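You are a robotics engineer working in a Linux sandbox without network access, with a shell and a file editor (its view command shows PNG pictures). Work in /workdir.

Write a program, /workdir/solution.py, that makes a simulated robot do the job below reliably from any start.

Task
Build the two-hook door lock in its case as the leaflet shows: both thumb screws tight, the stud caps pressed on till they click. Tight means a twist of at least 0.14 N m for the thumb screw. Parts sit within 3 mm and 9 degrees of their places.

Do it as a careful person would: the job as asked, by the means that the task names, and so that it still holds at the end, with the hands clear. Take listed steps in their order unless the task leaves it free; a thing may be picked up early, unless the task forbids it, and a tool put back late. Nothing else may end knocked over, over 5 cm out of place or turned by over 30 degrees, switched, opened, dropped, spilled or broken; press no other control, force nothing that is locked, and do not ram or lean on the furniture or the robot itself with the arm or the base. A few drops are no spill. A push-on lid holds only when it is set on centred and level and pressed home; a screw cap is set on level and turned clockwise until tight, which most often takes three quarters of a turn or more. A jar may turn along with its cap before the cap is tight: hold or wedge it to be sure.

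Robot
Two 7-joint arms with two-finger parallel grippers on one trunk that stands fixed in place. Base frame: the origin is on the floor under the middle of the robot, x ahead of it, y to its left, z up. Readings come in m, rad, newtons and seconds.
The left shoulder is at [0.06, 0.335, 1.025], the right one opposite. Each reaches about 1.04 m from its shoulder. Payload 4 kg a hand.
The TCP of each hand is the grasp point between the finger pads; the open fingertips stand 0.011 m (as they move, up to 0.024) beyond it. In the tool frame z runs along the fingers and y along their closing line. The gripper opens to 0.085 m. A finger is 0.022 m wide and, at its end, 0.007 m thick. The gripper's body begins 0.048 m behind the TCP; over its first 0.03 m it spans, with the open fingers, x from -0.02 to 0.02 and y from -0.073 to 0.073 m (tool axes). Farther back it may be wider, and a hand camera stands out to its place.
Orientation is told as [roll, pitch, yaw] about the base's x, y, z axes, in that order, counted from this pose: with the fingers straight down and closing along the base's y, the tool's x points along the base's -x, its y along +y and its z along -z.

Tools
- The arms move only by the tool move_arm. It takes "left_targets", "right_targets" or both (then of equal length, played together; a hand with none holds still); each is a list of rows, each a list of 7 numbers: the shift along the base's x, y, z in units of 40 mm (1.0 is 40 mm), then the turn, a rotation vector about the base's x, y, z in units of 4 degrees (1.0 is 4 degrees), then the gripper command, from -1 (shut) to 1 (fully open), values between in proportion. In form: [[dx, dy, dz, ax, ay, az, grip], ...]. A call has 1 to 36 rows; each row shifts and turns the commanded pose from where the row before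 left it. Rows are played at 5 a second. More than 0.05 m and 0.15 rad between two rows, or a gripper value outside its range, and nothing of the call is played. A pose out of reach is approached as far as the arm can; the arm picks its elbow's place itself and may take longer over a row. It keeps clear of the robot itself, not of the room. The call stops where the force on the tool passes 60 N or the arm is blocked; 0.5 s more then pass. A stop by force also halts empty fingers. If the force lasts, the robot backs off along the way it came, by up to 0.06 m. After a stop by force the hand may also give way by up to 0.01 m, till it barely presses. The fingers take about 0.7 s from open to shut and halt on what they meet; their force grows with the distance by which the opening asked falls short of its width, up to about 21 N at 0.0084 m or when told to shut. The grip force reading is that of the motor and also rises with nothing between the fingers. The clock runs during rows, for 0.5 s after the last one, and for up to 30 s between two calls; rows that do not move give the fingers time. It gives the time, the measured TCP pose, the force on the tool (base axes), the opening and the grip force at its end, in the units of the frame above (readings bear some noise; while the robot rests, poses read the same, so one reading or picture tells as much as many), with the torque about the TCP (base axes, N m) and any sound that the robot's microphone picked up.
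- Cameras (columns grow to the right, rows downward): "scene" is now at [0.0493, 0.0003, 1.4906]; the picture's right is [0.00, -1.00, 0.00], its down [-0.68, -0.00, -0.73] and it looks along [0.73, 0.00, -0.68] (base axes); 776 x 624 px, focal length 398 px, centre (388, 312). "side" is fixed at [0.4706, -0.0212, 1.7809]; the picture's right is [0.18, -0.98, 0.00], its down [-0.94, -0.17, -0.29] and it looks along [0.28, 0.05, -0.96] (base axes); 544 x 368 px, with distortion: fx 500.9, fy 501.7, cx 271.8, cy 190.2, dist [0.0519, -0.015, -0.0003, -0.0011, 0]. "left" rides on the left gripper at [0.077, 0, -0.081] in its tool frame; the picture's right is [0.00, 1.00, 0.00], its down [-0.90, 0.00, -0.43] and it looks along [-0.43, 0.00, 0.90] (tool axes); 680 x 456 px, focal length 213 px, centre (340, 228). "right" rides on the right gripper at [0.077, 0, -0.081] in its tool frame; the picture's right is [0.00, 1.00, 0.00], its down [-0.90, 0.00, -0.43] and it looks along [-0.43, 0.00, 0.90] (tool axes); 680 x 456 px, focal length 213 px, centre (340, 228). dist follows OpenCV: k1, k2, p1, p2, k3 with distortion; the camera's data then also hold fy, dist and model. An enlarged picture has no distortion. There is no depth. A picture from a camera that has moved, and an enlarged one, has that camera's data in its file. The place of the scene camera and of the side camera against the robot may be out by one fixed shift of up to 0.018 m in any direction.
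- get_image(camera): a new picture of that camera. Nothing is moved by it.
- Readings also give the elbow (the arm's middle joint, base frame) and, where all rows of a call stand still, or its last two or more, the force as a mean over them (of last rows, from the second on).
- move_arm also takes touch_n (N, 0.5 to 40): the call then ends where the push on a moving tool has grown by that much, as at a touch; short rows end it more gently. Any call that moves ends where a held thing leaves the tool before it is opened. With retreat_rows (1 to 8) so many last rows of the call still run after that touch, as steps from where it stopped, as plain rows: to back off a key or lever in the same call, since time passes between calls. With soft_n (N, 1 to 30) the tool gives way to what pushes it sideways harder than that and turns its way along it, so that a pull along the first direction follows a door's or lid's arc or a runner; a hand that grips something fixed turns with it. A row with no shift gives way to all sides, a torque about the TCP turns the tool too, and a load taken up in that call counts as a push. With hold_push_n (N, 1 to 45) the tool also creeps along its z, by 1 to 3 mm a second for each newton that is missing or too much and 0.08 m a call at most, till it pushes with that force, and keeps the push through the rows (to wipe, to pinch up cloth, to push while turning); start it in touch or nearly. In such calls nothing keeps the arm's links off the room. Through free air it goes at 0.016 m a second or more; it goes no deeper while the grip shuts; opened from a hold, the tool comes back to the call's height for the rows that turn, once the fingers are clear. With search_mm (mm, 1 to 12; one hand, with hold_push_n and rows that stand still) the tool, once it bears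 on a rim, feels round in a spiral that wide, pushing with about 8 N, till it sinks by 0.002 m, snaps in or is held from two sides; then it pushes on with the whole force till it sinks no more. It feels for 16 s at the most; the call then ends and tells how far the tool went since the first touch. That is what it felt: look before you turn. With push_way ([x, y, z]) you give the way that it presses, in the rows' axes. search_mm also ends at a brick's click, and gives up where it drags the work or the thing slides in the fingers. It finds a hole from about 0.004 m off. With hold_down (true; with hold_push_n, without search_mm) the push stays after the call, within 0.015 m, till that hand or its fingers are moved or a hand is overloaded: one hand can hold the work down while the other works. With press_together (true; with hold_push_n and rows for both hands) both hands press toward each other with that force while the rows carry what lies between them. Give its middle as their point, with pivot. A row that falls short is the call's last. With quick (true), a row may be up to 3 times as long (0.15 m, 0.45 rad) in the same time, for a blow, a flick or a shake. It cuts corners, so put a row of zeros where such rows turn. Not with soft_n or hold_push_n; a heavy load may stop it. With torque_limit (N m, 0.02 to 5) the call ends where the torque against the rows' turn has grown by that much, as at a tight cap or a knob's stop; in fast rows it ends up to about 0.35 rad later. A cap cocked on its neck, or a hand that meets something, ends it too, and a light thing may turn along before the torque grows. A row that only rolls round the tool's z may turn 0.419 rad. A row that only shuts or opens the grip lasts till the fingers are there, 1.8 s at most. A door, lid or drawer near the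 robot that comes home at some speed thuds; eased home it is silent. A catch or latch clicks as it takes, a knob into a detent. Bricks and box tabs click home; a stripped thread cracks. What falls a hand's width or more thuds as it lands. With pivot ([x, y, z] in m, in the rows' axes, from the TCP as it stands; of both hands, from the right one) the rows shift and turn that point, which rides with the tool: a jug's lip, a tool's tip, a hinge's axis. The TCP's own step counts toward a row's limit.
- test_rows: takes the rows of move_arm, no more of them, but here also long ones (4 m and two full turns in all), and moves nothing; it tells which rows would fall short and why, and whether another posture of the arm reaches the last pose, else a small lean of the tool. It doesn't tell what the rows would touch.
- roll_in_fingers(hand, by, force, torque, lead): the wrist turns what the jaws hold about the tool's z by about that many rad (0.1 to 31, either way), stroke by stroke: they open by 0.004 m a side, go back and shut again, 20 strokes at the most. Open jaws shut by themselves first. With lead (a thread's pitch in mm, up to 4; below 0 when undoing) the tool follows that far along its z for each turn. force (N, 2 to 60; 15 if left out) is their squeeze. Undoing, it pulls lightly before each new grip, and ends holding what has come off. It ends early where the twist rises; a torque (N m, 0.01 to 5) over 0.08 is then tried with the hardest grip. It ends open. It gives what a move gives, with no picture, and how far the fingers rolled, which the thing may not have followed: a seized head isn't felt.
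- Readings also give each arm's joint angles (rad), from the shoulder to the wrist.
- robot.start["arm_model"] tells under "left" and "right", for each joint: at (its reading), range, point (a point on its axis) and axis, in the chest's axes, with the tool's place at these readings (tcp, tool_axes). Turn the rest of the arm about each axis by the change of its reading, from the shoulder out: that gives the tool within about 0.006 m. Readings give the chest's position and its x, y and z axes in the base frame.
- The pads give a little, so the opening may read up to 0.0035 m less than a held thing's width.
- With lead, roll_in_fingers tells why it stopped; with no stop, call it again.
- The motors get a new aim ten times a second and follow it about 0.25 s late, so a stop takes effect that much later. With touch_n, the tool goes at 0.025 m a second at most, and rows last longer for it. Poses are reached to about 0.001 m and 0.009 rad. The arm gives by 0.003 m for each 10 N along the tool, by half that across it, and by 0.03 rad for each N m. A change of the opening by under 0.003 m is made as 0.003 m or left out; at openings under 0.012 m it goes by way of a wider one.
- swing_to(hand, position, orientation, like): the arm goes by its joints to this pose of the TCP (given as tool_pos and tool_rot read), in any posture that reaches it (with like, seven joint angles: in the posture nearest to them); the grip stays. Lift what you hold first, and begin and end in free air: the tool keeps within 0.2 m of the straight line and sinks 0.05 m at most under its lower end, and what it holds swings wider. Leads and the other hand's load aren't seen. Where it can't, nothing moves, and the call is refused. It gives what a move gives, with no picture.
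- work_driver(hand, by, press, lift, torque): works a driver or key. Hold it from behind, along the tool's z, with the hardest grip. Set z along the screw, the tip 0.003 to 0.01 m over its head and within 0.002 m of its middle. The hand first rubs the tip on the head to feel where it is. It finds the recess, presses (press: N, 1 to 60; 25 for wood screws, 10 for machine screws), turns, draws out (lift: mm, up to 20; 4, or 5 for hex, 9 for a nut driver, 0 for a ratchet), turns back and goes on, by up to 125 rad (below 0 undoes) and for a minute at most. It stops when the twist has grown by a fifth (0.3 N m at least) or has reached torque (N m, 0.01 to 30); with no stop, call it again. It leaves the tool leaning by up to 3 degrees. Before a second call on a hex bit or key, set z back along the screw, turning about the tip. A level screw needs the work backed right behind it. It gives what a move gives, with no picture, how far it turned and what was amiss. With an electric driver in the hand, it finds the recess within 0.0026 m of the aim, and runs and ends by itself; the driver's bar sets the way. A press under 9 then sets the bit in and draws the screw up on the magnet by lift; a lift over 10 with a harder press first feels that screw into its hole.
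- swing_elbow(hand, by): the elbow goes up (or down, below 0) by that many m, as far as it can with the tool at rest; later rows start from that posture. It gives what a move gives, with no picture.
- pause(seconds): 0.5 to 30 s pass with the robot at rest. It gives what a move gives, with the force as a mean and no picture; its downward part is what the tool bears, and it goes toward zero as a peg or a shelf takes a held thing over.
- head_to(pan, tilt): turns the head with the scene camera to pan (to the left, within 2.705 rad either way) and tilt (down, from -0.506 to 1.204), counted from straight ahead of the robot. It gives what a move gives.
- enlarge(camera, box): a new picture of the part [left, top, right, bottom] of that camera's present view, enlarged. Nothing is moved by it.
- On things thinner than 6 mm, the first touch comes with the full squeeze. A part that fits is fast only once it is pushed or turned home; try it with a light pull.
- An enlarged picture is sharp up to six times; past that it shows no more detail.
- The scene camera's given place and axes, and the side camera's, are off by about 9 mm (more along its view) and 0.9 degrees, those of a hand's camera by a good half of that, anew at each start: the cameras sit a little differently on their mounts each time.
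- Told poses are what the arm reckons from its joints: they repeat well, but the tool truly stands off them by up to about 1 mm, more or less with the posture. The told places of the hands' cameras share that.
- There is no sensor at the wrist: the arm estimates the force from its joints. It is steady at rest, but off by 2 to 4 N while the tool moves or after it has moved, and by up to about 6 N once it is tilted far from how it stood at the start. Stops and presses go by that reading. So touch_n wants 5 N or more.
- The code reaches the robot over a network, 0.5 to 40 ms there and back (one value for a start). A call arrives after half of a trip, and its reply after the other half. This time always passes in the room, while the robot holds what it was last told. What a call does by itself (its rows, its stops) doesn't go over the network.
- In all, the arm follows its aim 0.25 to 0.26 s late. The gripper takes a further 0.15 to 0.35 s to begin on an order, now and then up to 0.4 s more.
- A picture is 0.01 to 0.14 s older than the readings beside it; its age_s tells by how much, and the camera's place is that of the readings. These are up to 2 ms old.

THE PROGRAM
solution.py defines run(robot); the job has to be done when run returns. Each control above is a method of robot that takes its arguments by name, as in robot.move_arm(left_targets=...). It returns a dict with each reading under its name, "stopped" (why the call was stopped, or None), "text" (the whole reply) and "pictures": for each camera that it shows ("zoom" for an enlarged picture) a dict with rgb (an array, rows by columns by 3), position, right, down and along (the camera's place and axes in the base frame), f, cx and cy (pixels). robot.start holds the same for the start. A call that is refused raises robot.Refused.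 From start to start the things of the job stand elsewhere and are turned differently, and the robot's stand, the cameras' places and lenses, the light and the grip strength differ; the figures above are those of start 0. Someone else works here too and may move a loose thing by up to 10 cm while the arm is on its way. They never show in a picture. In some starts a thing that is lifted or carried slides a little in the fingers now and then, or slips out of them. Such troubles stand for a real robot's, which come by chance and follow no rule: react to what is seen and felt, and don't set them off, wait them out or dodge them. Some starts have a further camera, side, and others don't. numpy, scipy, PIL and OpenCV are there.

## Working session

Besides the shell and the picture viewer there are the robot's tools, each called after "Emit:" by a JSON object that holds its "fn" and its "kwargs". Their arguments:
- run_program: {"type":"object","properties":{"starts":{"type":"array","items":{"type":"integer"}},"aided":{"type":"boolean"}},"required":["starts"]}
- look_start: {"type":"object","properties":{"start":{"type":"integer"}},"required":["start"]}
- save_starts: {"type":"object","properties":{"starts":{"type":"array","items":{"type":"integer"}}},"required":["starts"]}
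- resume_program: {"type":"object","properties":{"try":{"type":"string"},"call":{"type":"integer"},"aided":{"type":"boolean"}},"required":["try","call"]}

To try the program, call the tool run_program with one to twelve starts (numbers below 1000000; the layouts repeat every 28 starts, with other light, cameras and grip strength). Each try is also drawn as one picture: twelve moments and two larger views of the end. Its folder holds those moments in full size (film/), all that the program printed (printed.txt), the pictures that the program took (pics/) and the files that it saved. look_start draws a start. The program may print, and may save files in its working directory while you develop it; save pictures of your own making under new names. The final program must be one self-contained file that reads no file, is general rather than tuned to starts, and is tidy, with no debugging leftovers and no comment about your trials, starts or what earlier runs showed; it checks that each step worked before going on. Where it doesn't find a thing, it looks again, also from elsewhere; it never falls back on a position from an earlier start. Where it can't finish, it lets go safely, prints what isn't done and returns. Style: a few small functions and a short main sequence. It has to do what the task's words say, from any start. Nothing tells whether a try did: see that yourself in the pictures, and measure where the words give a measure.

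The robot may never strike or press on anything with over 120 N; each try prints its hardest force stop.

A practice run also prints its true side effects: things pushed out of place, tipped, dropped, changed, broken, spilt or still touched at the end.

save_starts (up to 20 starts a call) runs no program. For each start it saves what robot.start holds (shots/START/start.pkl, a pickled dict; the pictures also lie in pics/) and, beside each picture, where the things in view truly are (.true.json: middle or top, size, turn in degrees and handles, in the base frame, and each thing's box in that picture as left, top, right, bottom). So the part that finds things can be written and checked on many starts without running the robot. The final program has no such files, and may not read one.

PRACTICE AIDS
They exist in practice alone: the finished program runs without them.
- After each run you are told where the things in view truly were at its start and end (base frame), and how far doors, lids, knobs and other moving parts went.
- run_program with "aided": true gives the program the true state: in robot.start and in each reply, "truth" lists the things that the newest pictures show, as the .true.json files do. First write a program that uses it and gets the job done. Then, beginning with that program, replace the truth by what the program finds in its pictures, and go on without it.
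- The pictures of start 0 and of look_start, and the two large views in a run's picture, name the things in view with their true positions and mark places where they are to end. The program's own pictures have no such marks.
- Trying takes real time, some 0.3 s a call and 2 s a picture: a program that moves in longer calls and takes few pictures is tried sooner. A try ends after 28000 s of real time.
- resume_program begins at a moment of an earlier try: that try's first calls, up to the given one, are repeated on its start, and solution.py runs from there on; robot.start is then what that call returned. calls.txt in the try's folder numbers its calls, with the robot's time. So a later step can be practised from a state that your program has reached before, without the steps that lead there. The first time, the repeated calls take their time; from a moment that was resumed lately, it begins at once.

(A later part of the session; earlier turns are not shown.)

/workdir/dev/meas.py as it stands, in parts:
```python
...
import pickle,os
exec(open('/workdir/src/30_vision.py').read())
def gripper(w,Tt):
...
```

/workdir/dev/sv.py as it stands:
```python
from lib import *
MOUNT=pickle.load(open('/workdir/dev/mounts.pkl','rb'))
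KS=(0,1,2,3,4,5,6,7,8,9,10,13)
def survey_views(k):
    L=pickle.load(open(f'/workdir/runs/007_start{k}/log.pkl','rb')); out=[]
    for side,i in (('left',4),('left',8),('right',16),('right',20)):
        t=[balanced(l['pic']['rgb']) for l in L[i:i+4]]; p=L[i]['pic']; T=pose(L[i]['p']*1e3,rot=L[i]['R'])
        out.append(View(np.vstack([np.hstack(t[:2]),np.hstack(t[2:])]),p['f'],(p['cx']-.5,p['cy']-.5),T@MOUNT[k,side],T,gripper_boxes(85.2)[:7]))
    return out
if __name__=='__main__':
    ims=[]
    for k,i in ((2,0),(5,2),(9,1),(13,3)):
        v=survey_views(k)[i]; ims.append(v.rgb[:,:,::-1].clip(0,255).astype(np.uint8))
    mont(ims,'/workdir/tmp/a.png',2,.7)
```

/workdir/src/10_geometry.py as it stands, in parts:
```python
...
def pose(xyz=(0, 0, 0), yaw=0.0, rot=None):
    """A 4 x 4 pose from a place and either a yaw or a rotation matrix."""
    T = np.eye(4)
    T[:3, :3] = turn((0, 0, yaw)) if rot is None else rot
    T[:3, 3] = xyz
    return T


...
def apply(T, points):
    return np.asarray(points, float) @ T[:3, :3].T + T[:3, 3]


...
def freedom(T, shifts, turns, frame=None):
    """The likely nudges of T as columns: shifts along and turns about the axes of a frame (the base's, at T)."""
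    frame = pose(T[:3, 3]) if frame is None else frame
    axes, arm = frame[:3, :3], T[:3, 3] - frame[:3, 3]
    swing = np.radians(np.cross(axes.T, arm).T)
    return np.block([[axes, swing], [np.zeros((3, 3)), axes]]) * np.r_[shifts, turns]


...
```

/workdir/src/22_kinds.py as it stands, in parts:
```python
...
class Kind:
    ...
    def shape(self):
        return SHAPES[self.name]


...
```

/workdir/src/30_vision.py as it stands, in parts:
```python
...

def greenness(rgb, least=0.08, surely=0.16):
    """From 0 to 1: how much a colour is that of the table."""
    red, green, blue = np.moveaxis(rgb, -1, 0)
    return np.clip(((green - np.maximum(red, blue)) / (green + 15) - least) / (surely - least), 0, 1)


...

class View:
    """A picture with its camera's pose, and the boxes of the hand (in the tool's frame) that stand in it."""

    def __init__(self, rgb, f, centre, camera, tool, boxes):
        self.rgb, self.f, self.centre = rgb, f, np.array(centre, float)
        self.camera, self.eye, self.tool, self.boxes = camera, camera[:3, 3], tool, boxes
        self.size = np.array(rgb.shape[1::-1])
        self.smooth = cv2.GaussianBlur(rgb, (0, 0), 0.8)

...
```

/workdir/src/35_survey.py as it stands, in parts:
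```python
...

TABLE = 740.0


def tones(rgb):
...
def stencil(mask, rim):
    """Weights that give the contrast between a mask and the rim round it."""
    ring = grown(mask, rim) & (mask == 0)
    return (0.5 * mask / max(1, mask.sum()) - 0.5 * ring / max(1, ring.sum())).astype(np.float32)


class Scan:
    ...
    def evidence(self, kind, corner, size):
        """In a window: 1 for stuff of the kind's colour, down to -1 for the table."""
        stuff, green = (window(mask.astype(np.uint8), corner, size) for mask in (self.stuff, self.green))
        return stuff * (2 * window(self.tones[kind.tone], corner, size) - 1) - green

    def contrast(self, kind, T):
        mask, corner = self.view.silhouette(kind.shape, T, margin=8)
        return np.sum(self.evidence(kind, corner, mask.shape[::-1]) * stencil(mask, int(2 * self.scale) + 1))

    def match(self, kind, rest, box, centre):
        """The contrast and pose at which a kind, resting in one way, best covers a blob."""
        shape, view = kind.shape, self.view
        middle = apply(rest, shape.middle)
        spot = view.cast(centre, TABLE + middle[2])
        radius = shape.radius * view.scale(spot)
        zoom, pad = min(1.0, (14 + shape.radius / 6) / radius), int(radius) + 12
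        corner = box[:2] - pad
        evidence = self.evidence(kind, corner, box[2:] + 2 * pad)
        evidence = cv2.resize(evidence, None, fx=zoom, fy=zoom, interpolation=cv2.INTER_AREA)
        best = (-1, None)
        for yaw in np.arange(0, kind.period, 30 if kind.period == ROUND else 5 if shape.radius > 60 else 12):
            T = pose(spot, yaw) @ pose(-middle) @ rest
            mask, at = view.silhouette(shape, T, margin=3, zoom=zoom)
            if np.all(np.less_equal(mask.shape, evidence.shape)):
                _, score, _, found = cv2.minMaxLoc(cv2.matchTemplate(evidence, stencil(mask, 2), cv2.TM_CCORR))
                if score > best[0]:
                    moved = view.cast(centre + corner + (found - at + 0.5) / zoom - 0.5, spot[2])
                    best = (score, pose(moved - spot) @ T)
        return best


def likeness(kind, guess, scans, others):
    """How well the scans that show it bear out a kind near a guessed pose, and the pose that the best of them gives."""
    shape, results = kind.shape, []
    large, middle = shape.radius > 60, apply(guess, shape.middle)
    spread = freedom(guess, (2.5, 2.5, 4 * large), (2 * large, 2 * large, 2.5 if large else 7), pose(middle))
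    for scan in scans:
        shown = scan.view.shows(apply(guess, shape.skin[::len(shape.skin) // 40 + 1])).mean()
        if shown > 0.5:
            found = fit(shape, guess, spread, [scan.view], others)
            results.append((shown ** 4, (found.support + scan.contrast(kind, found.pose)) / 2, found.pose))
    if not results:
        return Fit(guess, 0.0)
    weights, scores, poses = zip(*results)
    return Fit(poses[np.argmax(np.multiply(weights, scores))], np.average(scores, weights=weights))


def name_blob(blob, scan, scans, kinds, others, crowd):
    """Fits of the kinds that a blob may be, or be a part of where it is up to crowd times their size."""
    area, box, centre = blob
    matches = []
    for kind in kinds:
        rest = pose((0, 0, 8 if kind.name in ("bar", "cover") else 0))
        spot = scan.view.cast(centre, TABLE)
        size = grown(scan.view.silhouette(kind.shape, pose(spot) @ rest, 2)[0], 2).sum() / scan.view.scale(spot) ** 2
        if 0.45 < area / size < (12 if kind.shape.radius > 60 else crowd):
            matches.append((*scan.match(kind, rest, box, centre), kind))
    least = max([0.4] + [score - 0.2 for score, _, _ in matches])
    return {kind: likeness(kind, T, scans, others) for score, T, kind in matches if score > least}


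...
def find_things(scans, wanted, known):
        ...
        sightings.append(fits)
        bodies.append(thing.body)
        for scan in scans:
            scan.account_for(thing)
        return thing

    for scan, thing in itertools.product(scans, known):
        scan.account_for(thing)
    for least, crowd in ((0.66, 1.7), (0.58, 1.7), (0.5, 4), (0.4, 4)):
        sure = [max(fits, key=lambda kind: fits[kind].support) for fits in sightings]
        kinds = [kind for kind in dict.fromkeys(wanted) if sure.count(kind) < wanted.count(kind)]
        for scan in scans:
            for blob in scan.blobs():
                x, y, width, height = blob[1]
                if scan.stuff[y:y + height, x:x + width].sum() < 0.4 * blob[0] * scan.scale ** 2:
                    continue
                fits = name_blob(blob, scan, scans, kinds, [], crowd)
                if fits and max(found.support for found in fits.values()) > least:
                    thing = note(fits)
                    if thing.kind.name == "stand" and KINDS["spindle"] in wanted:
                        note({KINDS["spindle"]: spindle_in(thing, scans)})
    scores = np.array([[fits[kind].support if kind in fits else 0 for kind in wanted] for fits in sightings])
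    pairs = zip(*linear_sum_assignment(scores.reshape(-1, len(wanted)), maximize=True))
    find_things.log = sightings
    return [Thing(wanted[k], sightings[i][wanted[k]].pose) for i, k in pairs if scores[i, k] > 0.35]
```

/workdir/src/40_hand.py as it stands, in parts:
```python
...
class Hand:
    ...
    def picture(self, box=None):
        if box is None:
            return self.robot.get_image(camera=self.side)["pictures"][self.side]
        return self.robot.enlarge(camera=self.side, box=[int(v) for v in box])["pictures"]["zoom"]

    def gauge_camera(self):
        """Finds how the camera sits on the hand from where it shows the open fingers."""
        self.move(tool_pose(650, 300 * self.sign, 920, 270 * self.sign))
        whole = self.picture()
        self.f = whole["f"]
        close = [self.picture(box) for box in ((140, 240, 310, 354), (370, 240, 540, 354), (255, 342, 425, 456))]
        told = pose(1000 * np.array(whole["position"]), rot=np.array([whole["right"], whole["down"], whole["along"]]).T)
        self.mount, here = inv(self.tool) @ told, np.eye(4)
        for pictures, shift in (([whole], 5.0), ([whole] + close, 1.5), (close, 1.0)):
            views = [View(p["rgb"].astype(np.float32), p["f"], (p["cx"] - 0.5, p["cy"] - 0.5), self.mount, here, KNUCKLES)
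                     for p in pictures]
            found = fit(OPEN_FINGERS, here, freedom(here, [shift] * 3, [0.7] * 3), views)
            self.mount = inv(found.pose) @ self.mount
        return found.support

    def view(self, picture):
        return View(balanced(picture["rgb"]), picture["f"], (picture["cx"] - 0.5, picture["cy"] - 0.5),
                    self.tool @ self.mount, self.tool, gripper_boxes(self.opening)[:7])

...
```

View /workdir/tmp/a.png

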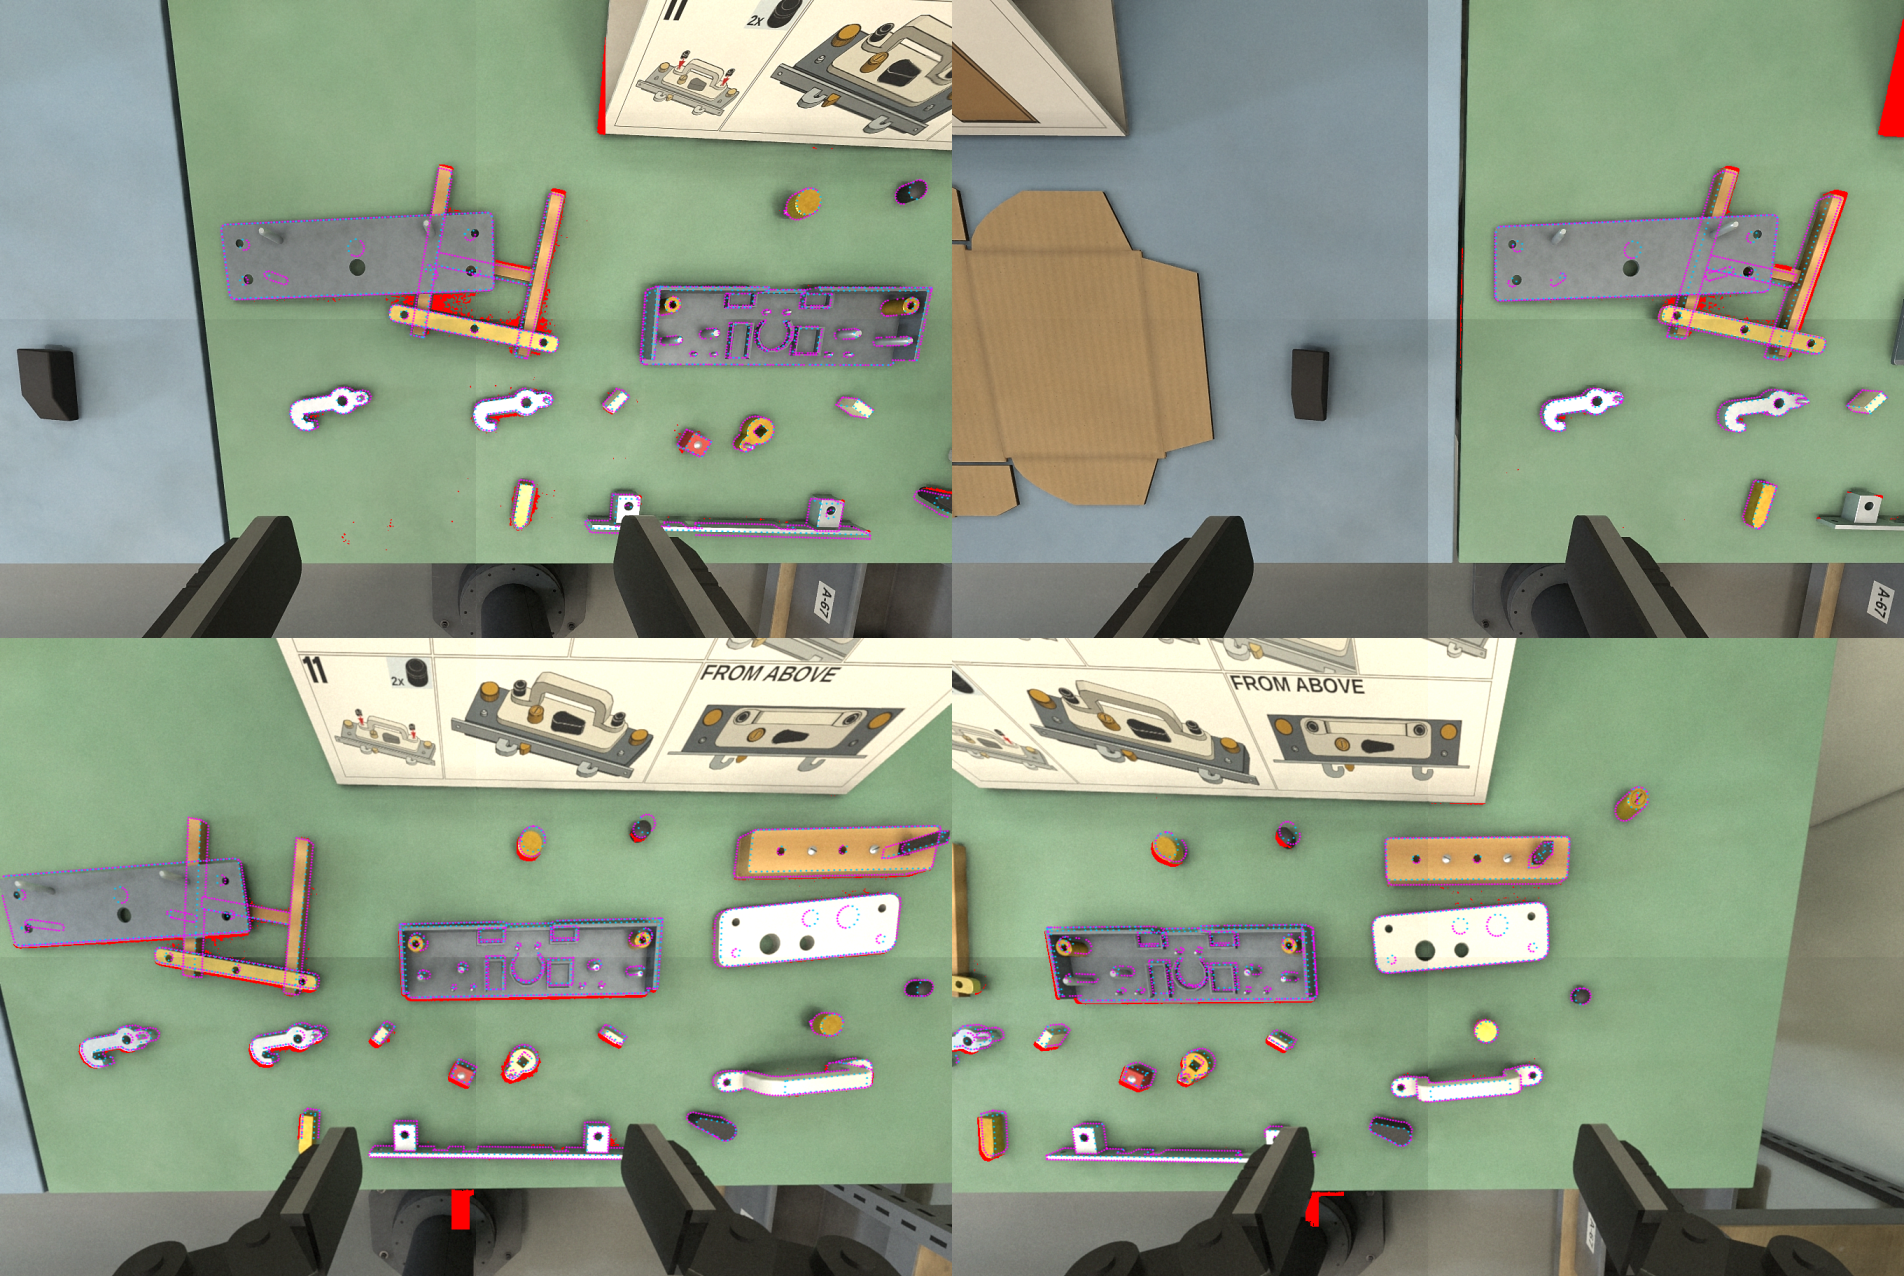

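```bash
cd /workdir/dev && python - <<'E'
from sv import *
for k in KS:
    L=pickle.load(open(f'/workdir/runs/007_start{k}/log.pkl','rb')); line=''
    for i in (0,12):
        o=[]
        for j in (i,i+4,i+6,i+9):
            rgb=cv2.GaussianBlur(L[j]['pic']['rgb'].astype(np.float32),(0,0),1.5).reshape(-1,3)[::7]; g=greenness(rgb,0,1); t=rgb[g>max(.06,.7*np.percentile(g,95))]; m=np.median(t,0); o.append(f'{m[0]/m[1]:.2f},{m[2]/m[1]:.2f}')
        line+=' '.join(o)+'  |  '
    print(k,line)
E
```

```text
0 0.81,0.84 0.81,0.84 0.81,0.84 0.81,0.84  |  0.83,0.79 0.86,0.82 0.85,0.81 0.83,0.80  |  
1 0.75,0.82 0.76,0.84 0.78,0.85 0.77,0.84  |  0.79,0.79 0.80,0.80 0.81,0.82 0.79,0.79  |  
2 0.83,0.78 0.83,0.78 0.84,0.80 0.83,0.78  |  0.83,0.79 0.81,0.78 0.83,0.80 0.81,0.77  |  
3 0.79,0.82 0.80,0.83 0.80,0.83 0.80,0.82  |  0.81,0.79 0.84,0.82 0.84,0.82 0.82,0.80  |  
4 0.78,0.79 0.78,0.79 0.79,0.81 0.78,0.79  |  0.80,0.77 0.81,0.78 0.82,0.80 0.79,0.77  |  
5 0.88,0.80 0.87,0.79 0.88,0.81 0.88,0.79  |  0.83,0.79 0.83,0.81 0.84,0.81 0.82,0.79  |  
6 0.75,0.85 0.74,0.85 0.76,0.86 0.75,0.85  |  0.82,0.81 0.81,0.81 0.82,0.83 0.81,0.80  |  
7 0.80,0.85 0.81,0.85 0.81,0.86 0.81,0.85  |  0.79,0.88 0.79,0.88 0.79,0.88 0.78,0.87  |  
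8 0.79,0.78 0.80,0.78 0.81,0.80 0.80,0.78  |  0.79,0.77 0.80,0.79 0.81,0.80 0.79,0.78  |  
9 0.81,0.83 0.81,0.83 0.82,0.84 0.82,0.84  |  0.85,0.80 0.85,0.80 0.86,0.82 0.83,0.79  |  
10 0.83,0.79 0.82,0.80 0.83,0.81 0.83,0.80  |  0.83,0.78 0.83,0.79 0.84,0.80 0.82,0.78  |  
13 0.80,0.82 0.81,0.83 0.82,0.84 0.81,0.83  |  0.81,0.79 0.83,0.82 0.83,0.82 0.82,0.80  |  
```

```bash
cd /workdir && python - <<'E'
s=open('src/30_vision.py').read()
a=s.index('def greenness'); b=s.index('class View')
s=s[:a]+'''def greenness(rgb, least=0.06, surely=0.13):
    """From 0 to 1: how much a colour is that of the table."""
    red, green, blue = np.moveaxis(rgb, -1, 0)
    return np.clip(((green - np.maximum(red, blue)) / (green + 15) - least) / (surely - least), 0, 1)


def tint_of(rgb):
    """The gains that take a camera's colour cast out of a picture with the table in it."""
    small = cv2.resize(rgb.astype(np.float32), None, fx=0.2, fy=0.2, interpolation=cv2.INTER_AREA).reshape(-1, 3)
    green = greenness(small, 0.0, 1.0)
    table = np.median(small[green >= 0.7 * np.percentile(green, 95)], 0)
    return np.float32((0.81, 1, 0.81) * table[[1, 1, 1]] / table)


def balanced(rgb, tint):
    """A picture with its cast taken out and its exposure evened out on the table's green."""
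    rgb = rgb * tint
    table = rgb[::4, ::4, 1][greenness(rgb[::4, ::4]) > 0.5]
    return rgb * np.float32(170 / np.median(table)) if len(table) > 500 else rgb


'''+s[b:]
open('src/30_vision.py','w').write(s)
s=open('src/40_hand.py').read()
s=s.replace('self.f = whole["f"]','self.f, self.tint = whole["f"], tint_of(whole["rgb"])').replace('balanced(picture["rgb"])','balanced(picture["rgb"], self.tint)')
open('src/40_hand.py','w').write(s)
s=open('dev/sv.py').read()
s=s.replace("t=[balanced(l['pic']['rgb']) for","t=[balanced(l['pic']['rgb'],tint_of(L[i//12*12]['pic']['rgb'])) for")
open('dev/sv.py','w').write(s)
s=open('src/35_survey.py').read()
s=s.replace('''    return {kind: likeness(kind, T, scans, others) for score, T, kind in matches if score > least}
''','''    return {kind: max((likeness(kind, guess, scans, others) for guess in either_way(kind, T)), key=lambda f: f.support)
            for score, T, kind in matches if score > least}
''').replace('''def name_blob(''','''def either_way(kind, T):
    """A pose and, where the kind's ends differ, the same turned end for end."""
    middle = apply(T, kind.shape.middle)
    return [T, pose(middle, 180) @ pose(-middle) @ T] if kind.period == 360 else [T]


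def name_blob(''')
open('src/35_survey.py','w').write(s)
E
cd dev && python t_sv.py
```

```text
0 14s 21 ['faceplate off [-1.2  0.1  3.9] 0', 'COUNT rack']
1 9s 21 ['COUNT rack']
2 10s 22 []
3 8s 22 ['bar off [-0.8  3.4 -3.5] 0']
4 7s 21 ['COUNT rack']
5 9s 21 ['bar off [-0.2  2.3 -3.5] -0', 'backplate off [-1.3 -3.6 -2.2] 0', 'COUNT rack']
6 8s 21 ['hub off [-1.2  3.4  0.5] -1', 'detent off [-1.1  3.5 -0.2] 2', 'bar off [ 1.1 -4.3 -2.7] 0', 'faceplate off [ 0.5 -2.8 -2.5] 1', 'spindle off [-0.2  1.8  3.2] 0', 'backplate off [0.6 0.2 3.6] -0', 'COUNT rack']
7 9s 22 []
8 10s 22 ['cover off [-1.   1.   5.1] -1']
9 9s 22 []
10 8s 20 ['MISSING faceplate', 'COUNT rack']
13 8s 21 ['COUNT rack']
```

```bash
cd /workdir && python - <<'E'
s=open('src/35_survey.py').read()
s=s.replace('''        return np.sum(self.evidence(kind, corner, mask.shape[::-1]) * stencil(mask, int(2 * self.scale) + 1))
''','''        evidence, weights = self.evidence(kind, corner, mask.shape[::-1]), stencil(mask, int(2 * self.scale) + 1)
        return np.sum(evidence * weights) / (0.3 + 0.7 * np.abs(weights)[evidence != 0].sum())
''')
s=s.replace("zoom, pad = min(1.0, (14 + shape.radius / 6) / radius), int(radius) + 12","zoom = min(1.0, (14 + shape.radius / 6) / radius)\n        pad = int(max(radius, 2 * radius - box[2:].max())) + 12")
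s=s.replace('''    large, middle = shape.radius > 60, apply(guess, shape.middle)
    spread = freedom(guess, (2.5, 2.5, 4 * large), (2 * large, 2 * large, 2.5 if large else 7), pose(middle))
''','''    racked, middle = kind.name in RACKED, apply(guess, shape.middle)
    spread = freedom(guess, (2.5, 2.5, 3 * racked), (3 * racked, 3 * racked, 2.5 if shape.radius > 60 else 7), pose(middle))
''').replace('TABLE = 740.0\n','TABLE = 740.0\nRACKED = ("bar", "cover")\n').replace('8 if kind.name in ("bar", "cover") else 0','9 if kind.name in RACKED else 0')
s=s.replace("if 0.45 < area / size < (12 if kind.shape.radius > 60 else crowd):","low, high = (0.45 / crowd, 12) if kind.shape.radius > 60 else (0.45, 1.7 * crowd)\n        if low < area / size < high:")
s=s.replace("((0.66, 1.7), (0.58, 1.7), (0.5, 4), (0.4, 4))","((0.66, 1), (0.58, 1), (0.5, 4), (0.4, 4))").replace("kinds, [], crowd)","kinds, [b for b in bodies if b[1][2, 3] > TABLE + 3], crowd)").replace("least = max([0.4] +","least = max([0.3] +")
open('src/35_survey.py','w').write(s)
E
cd dev && python t_sv.py
```

```text
0 21s 22 []
1 9s 22 []
2 11s 22 []
3 9s 22 ['bar off [-0.9  2.8 -2.5] 0']
4 8s 22 []
5 9s 22 []
6 11s 23 ['hub off [-1.2  3.4  0.5] -1', 'detent off [-1.1  3.5 -0.2] 2']
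7 11s 22 ['cover off [-3.1 -1.3  9.1] 0']
8 12s 22 []
9 9s 22 []
10 12s 23 []
13 8s 22 []
```

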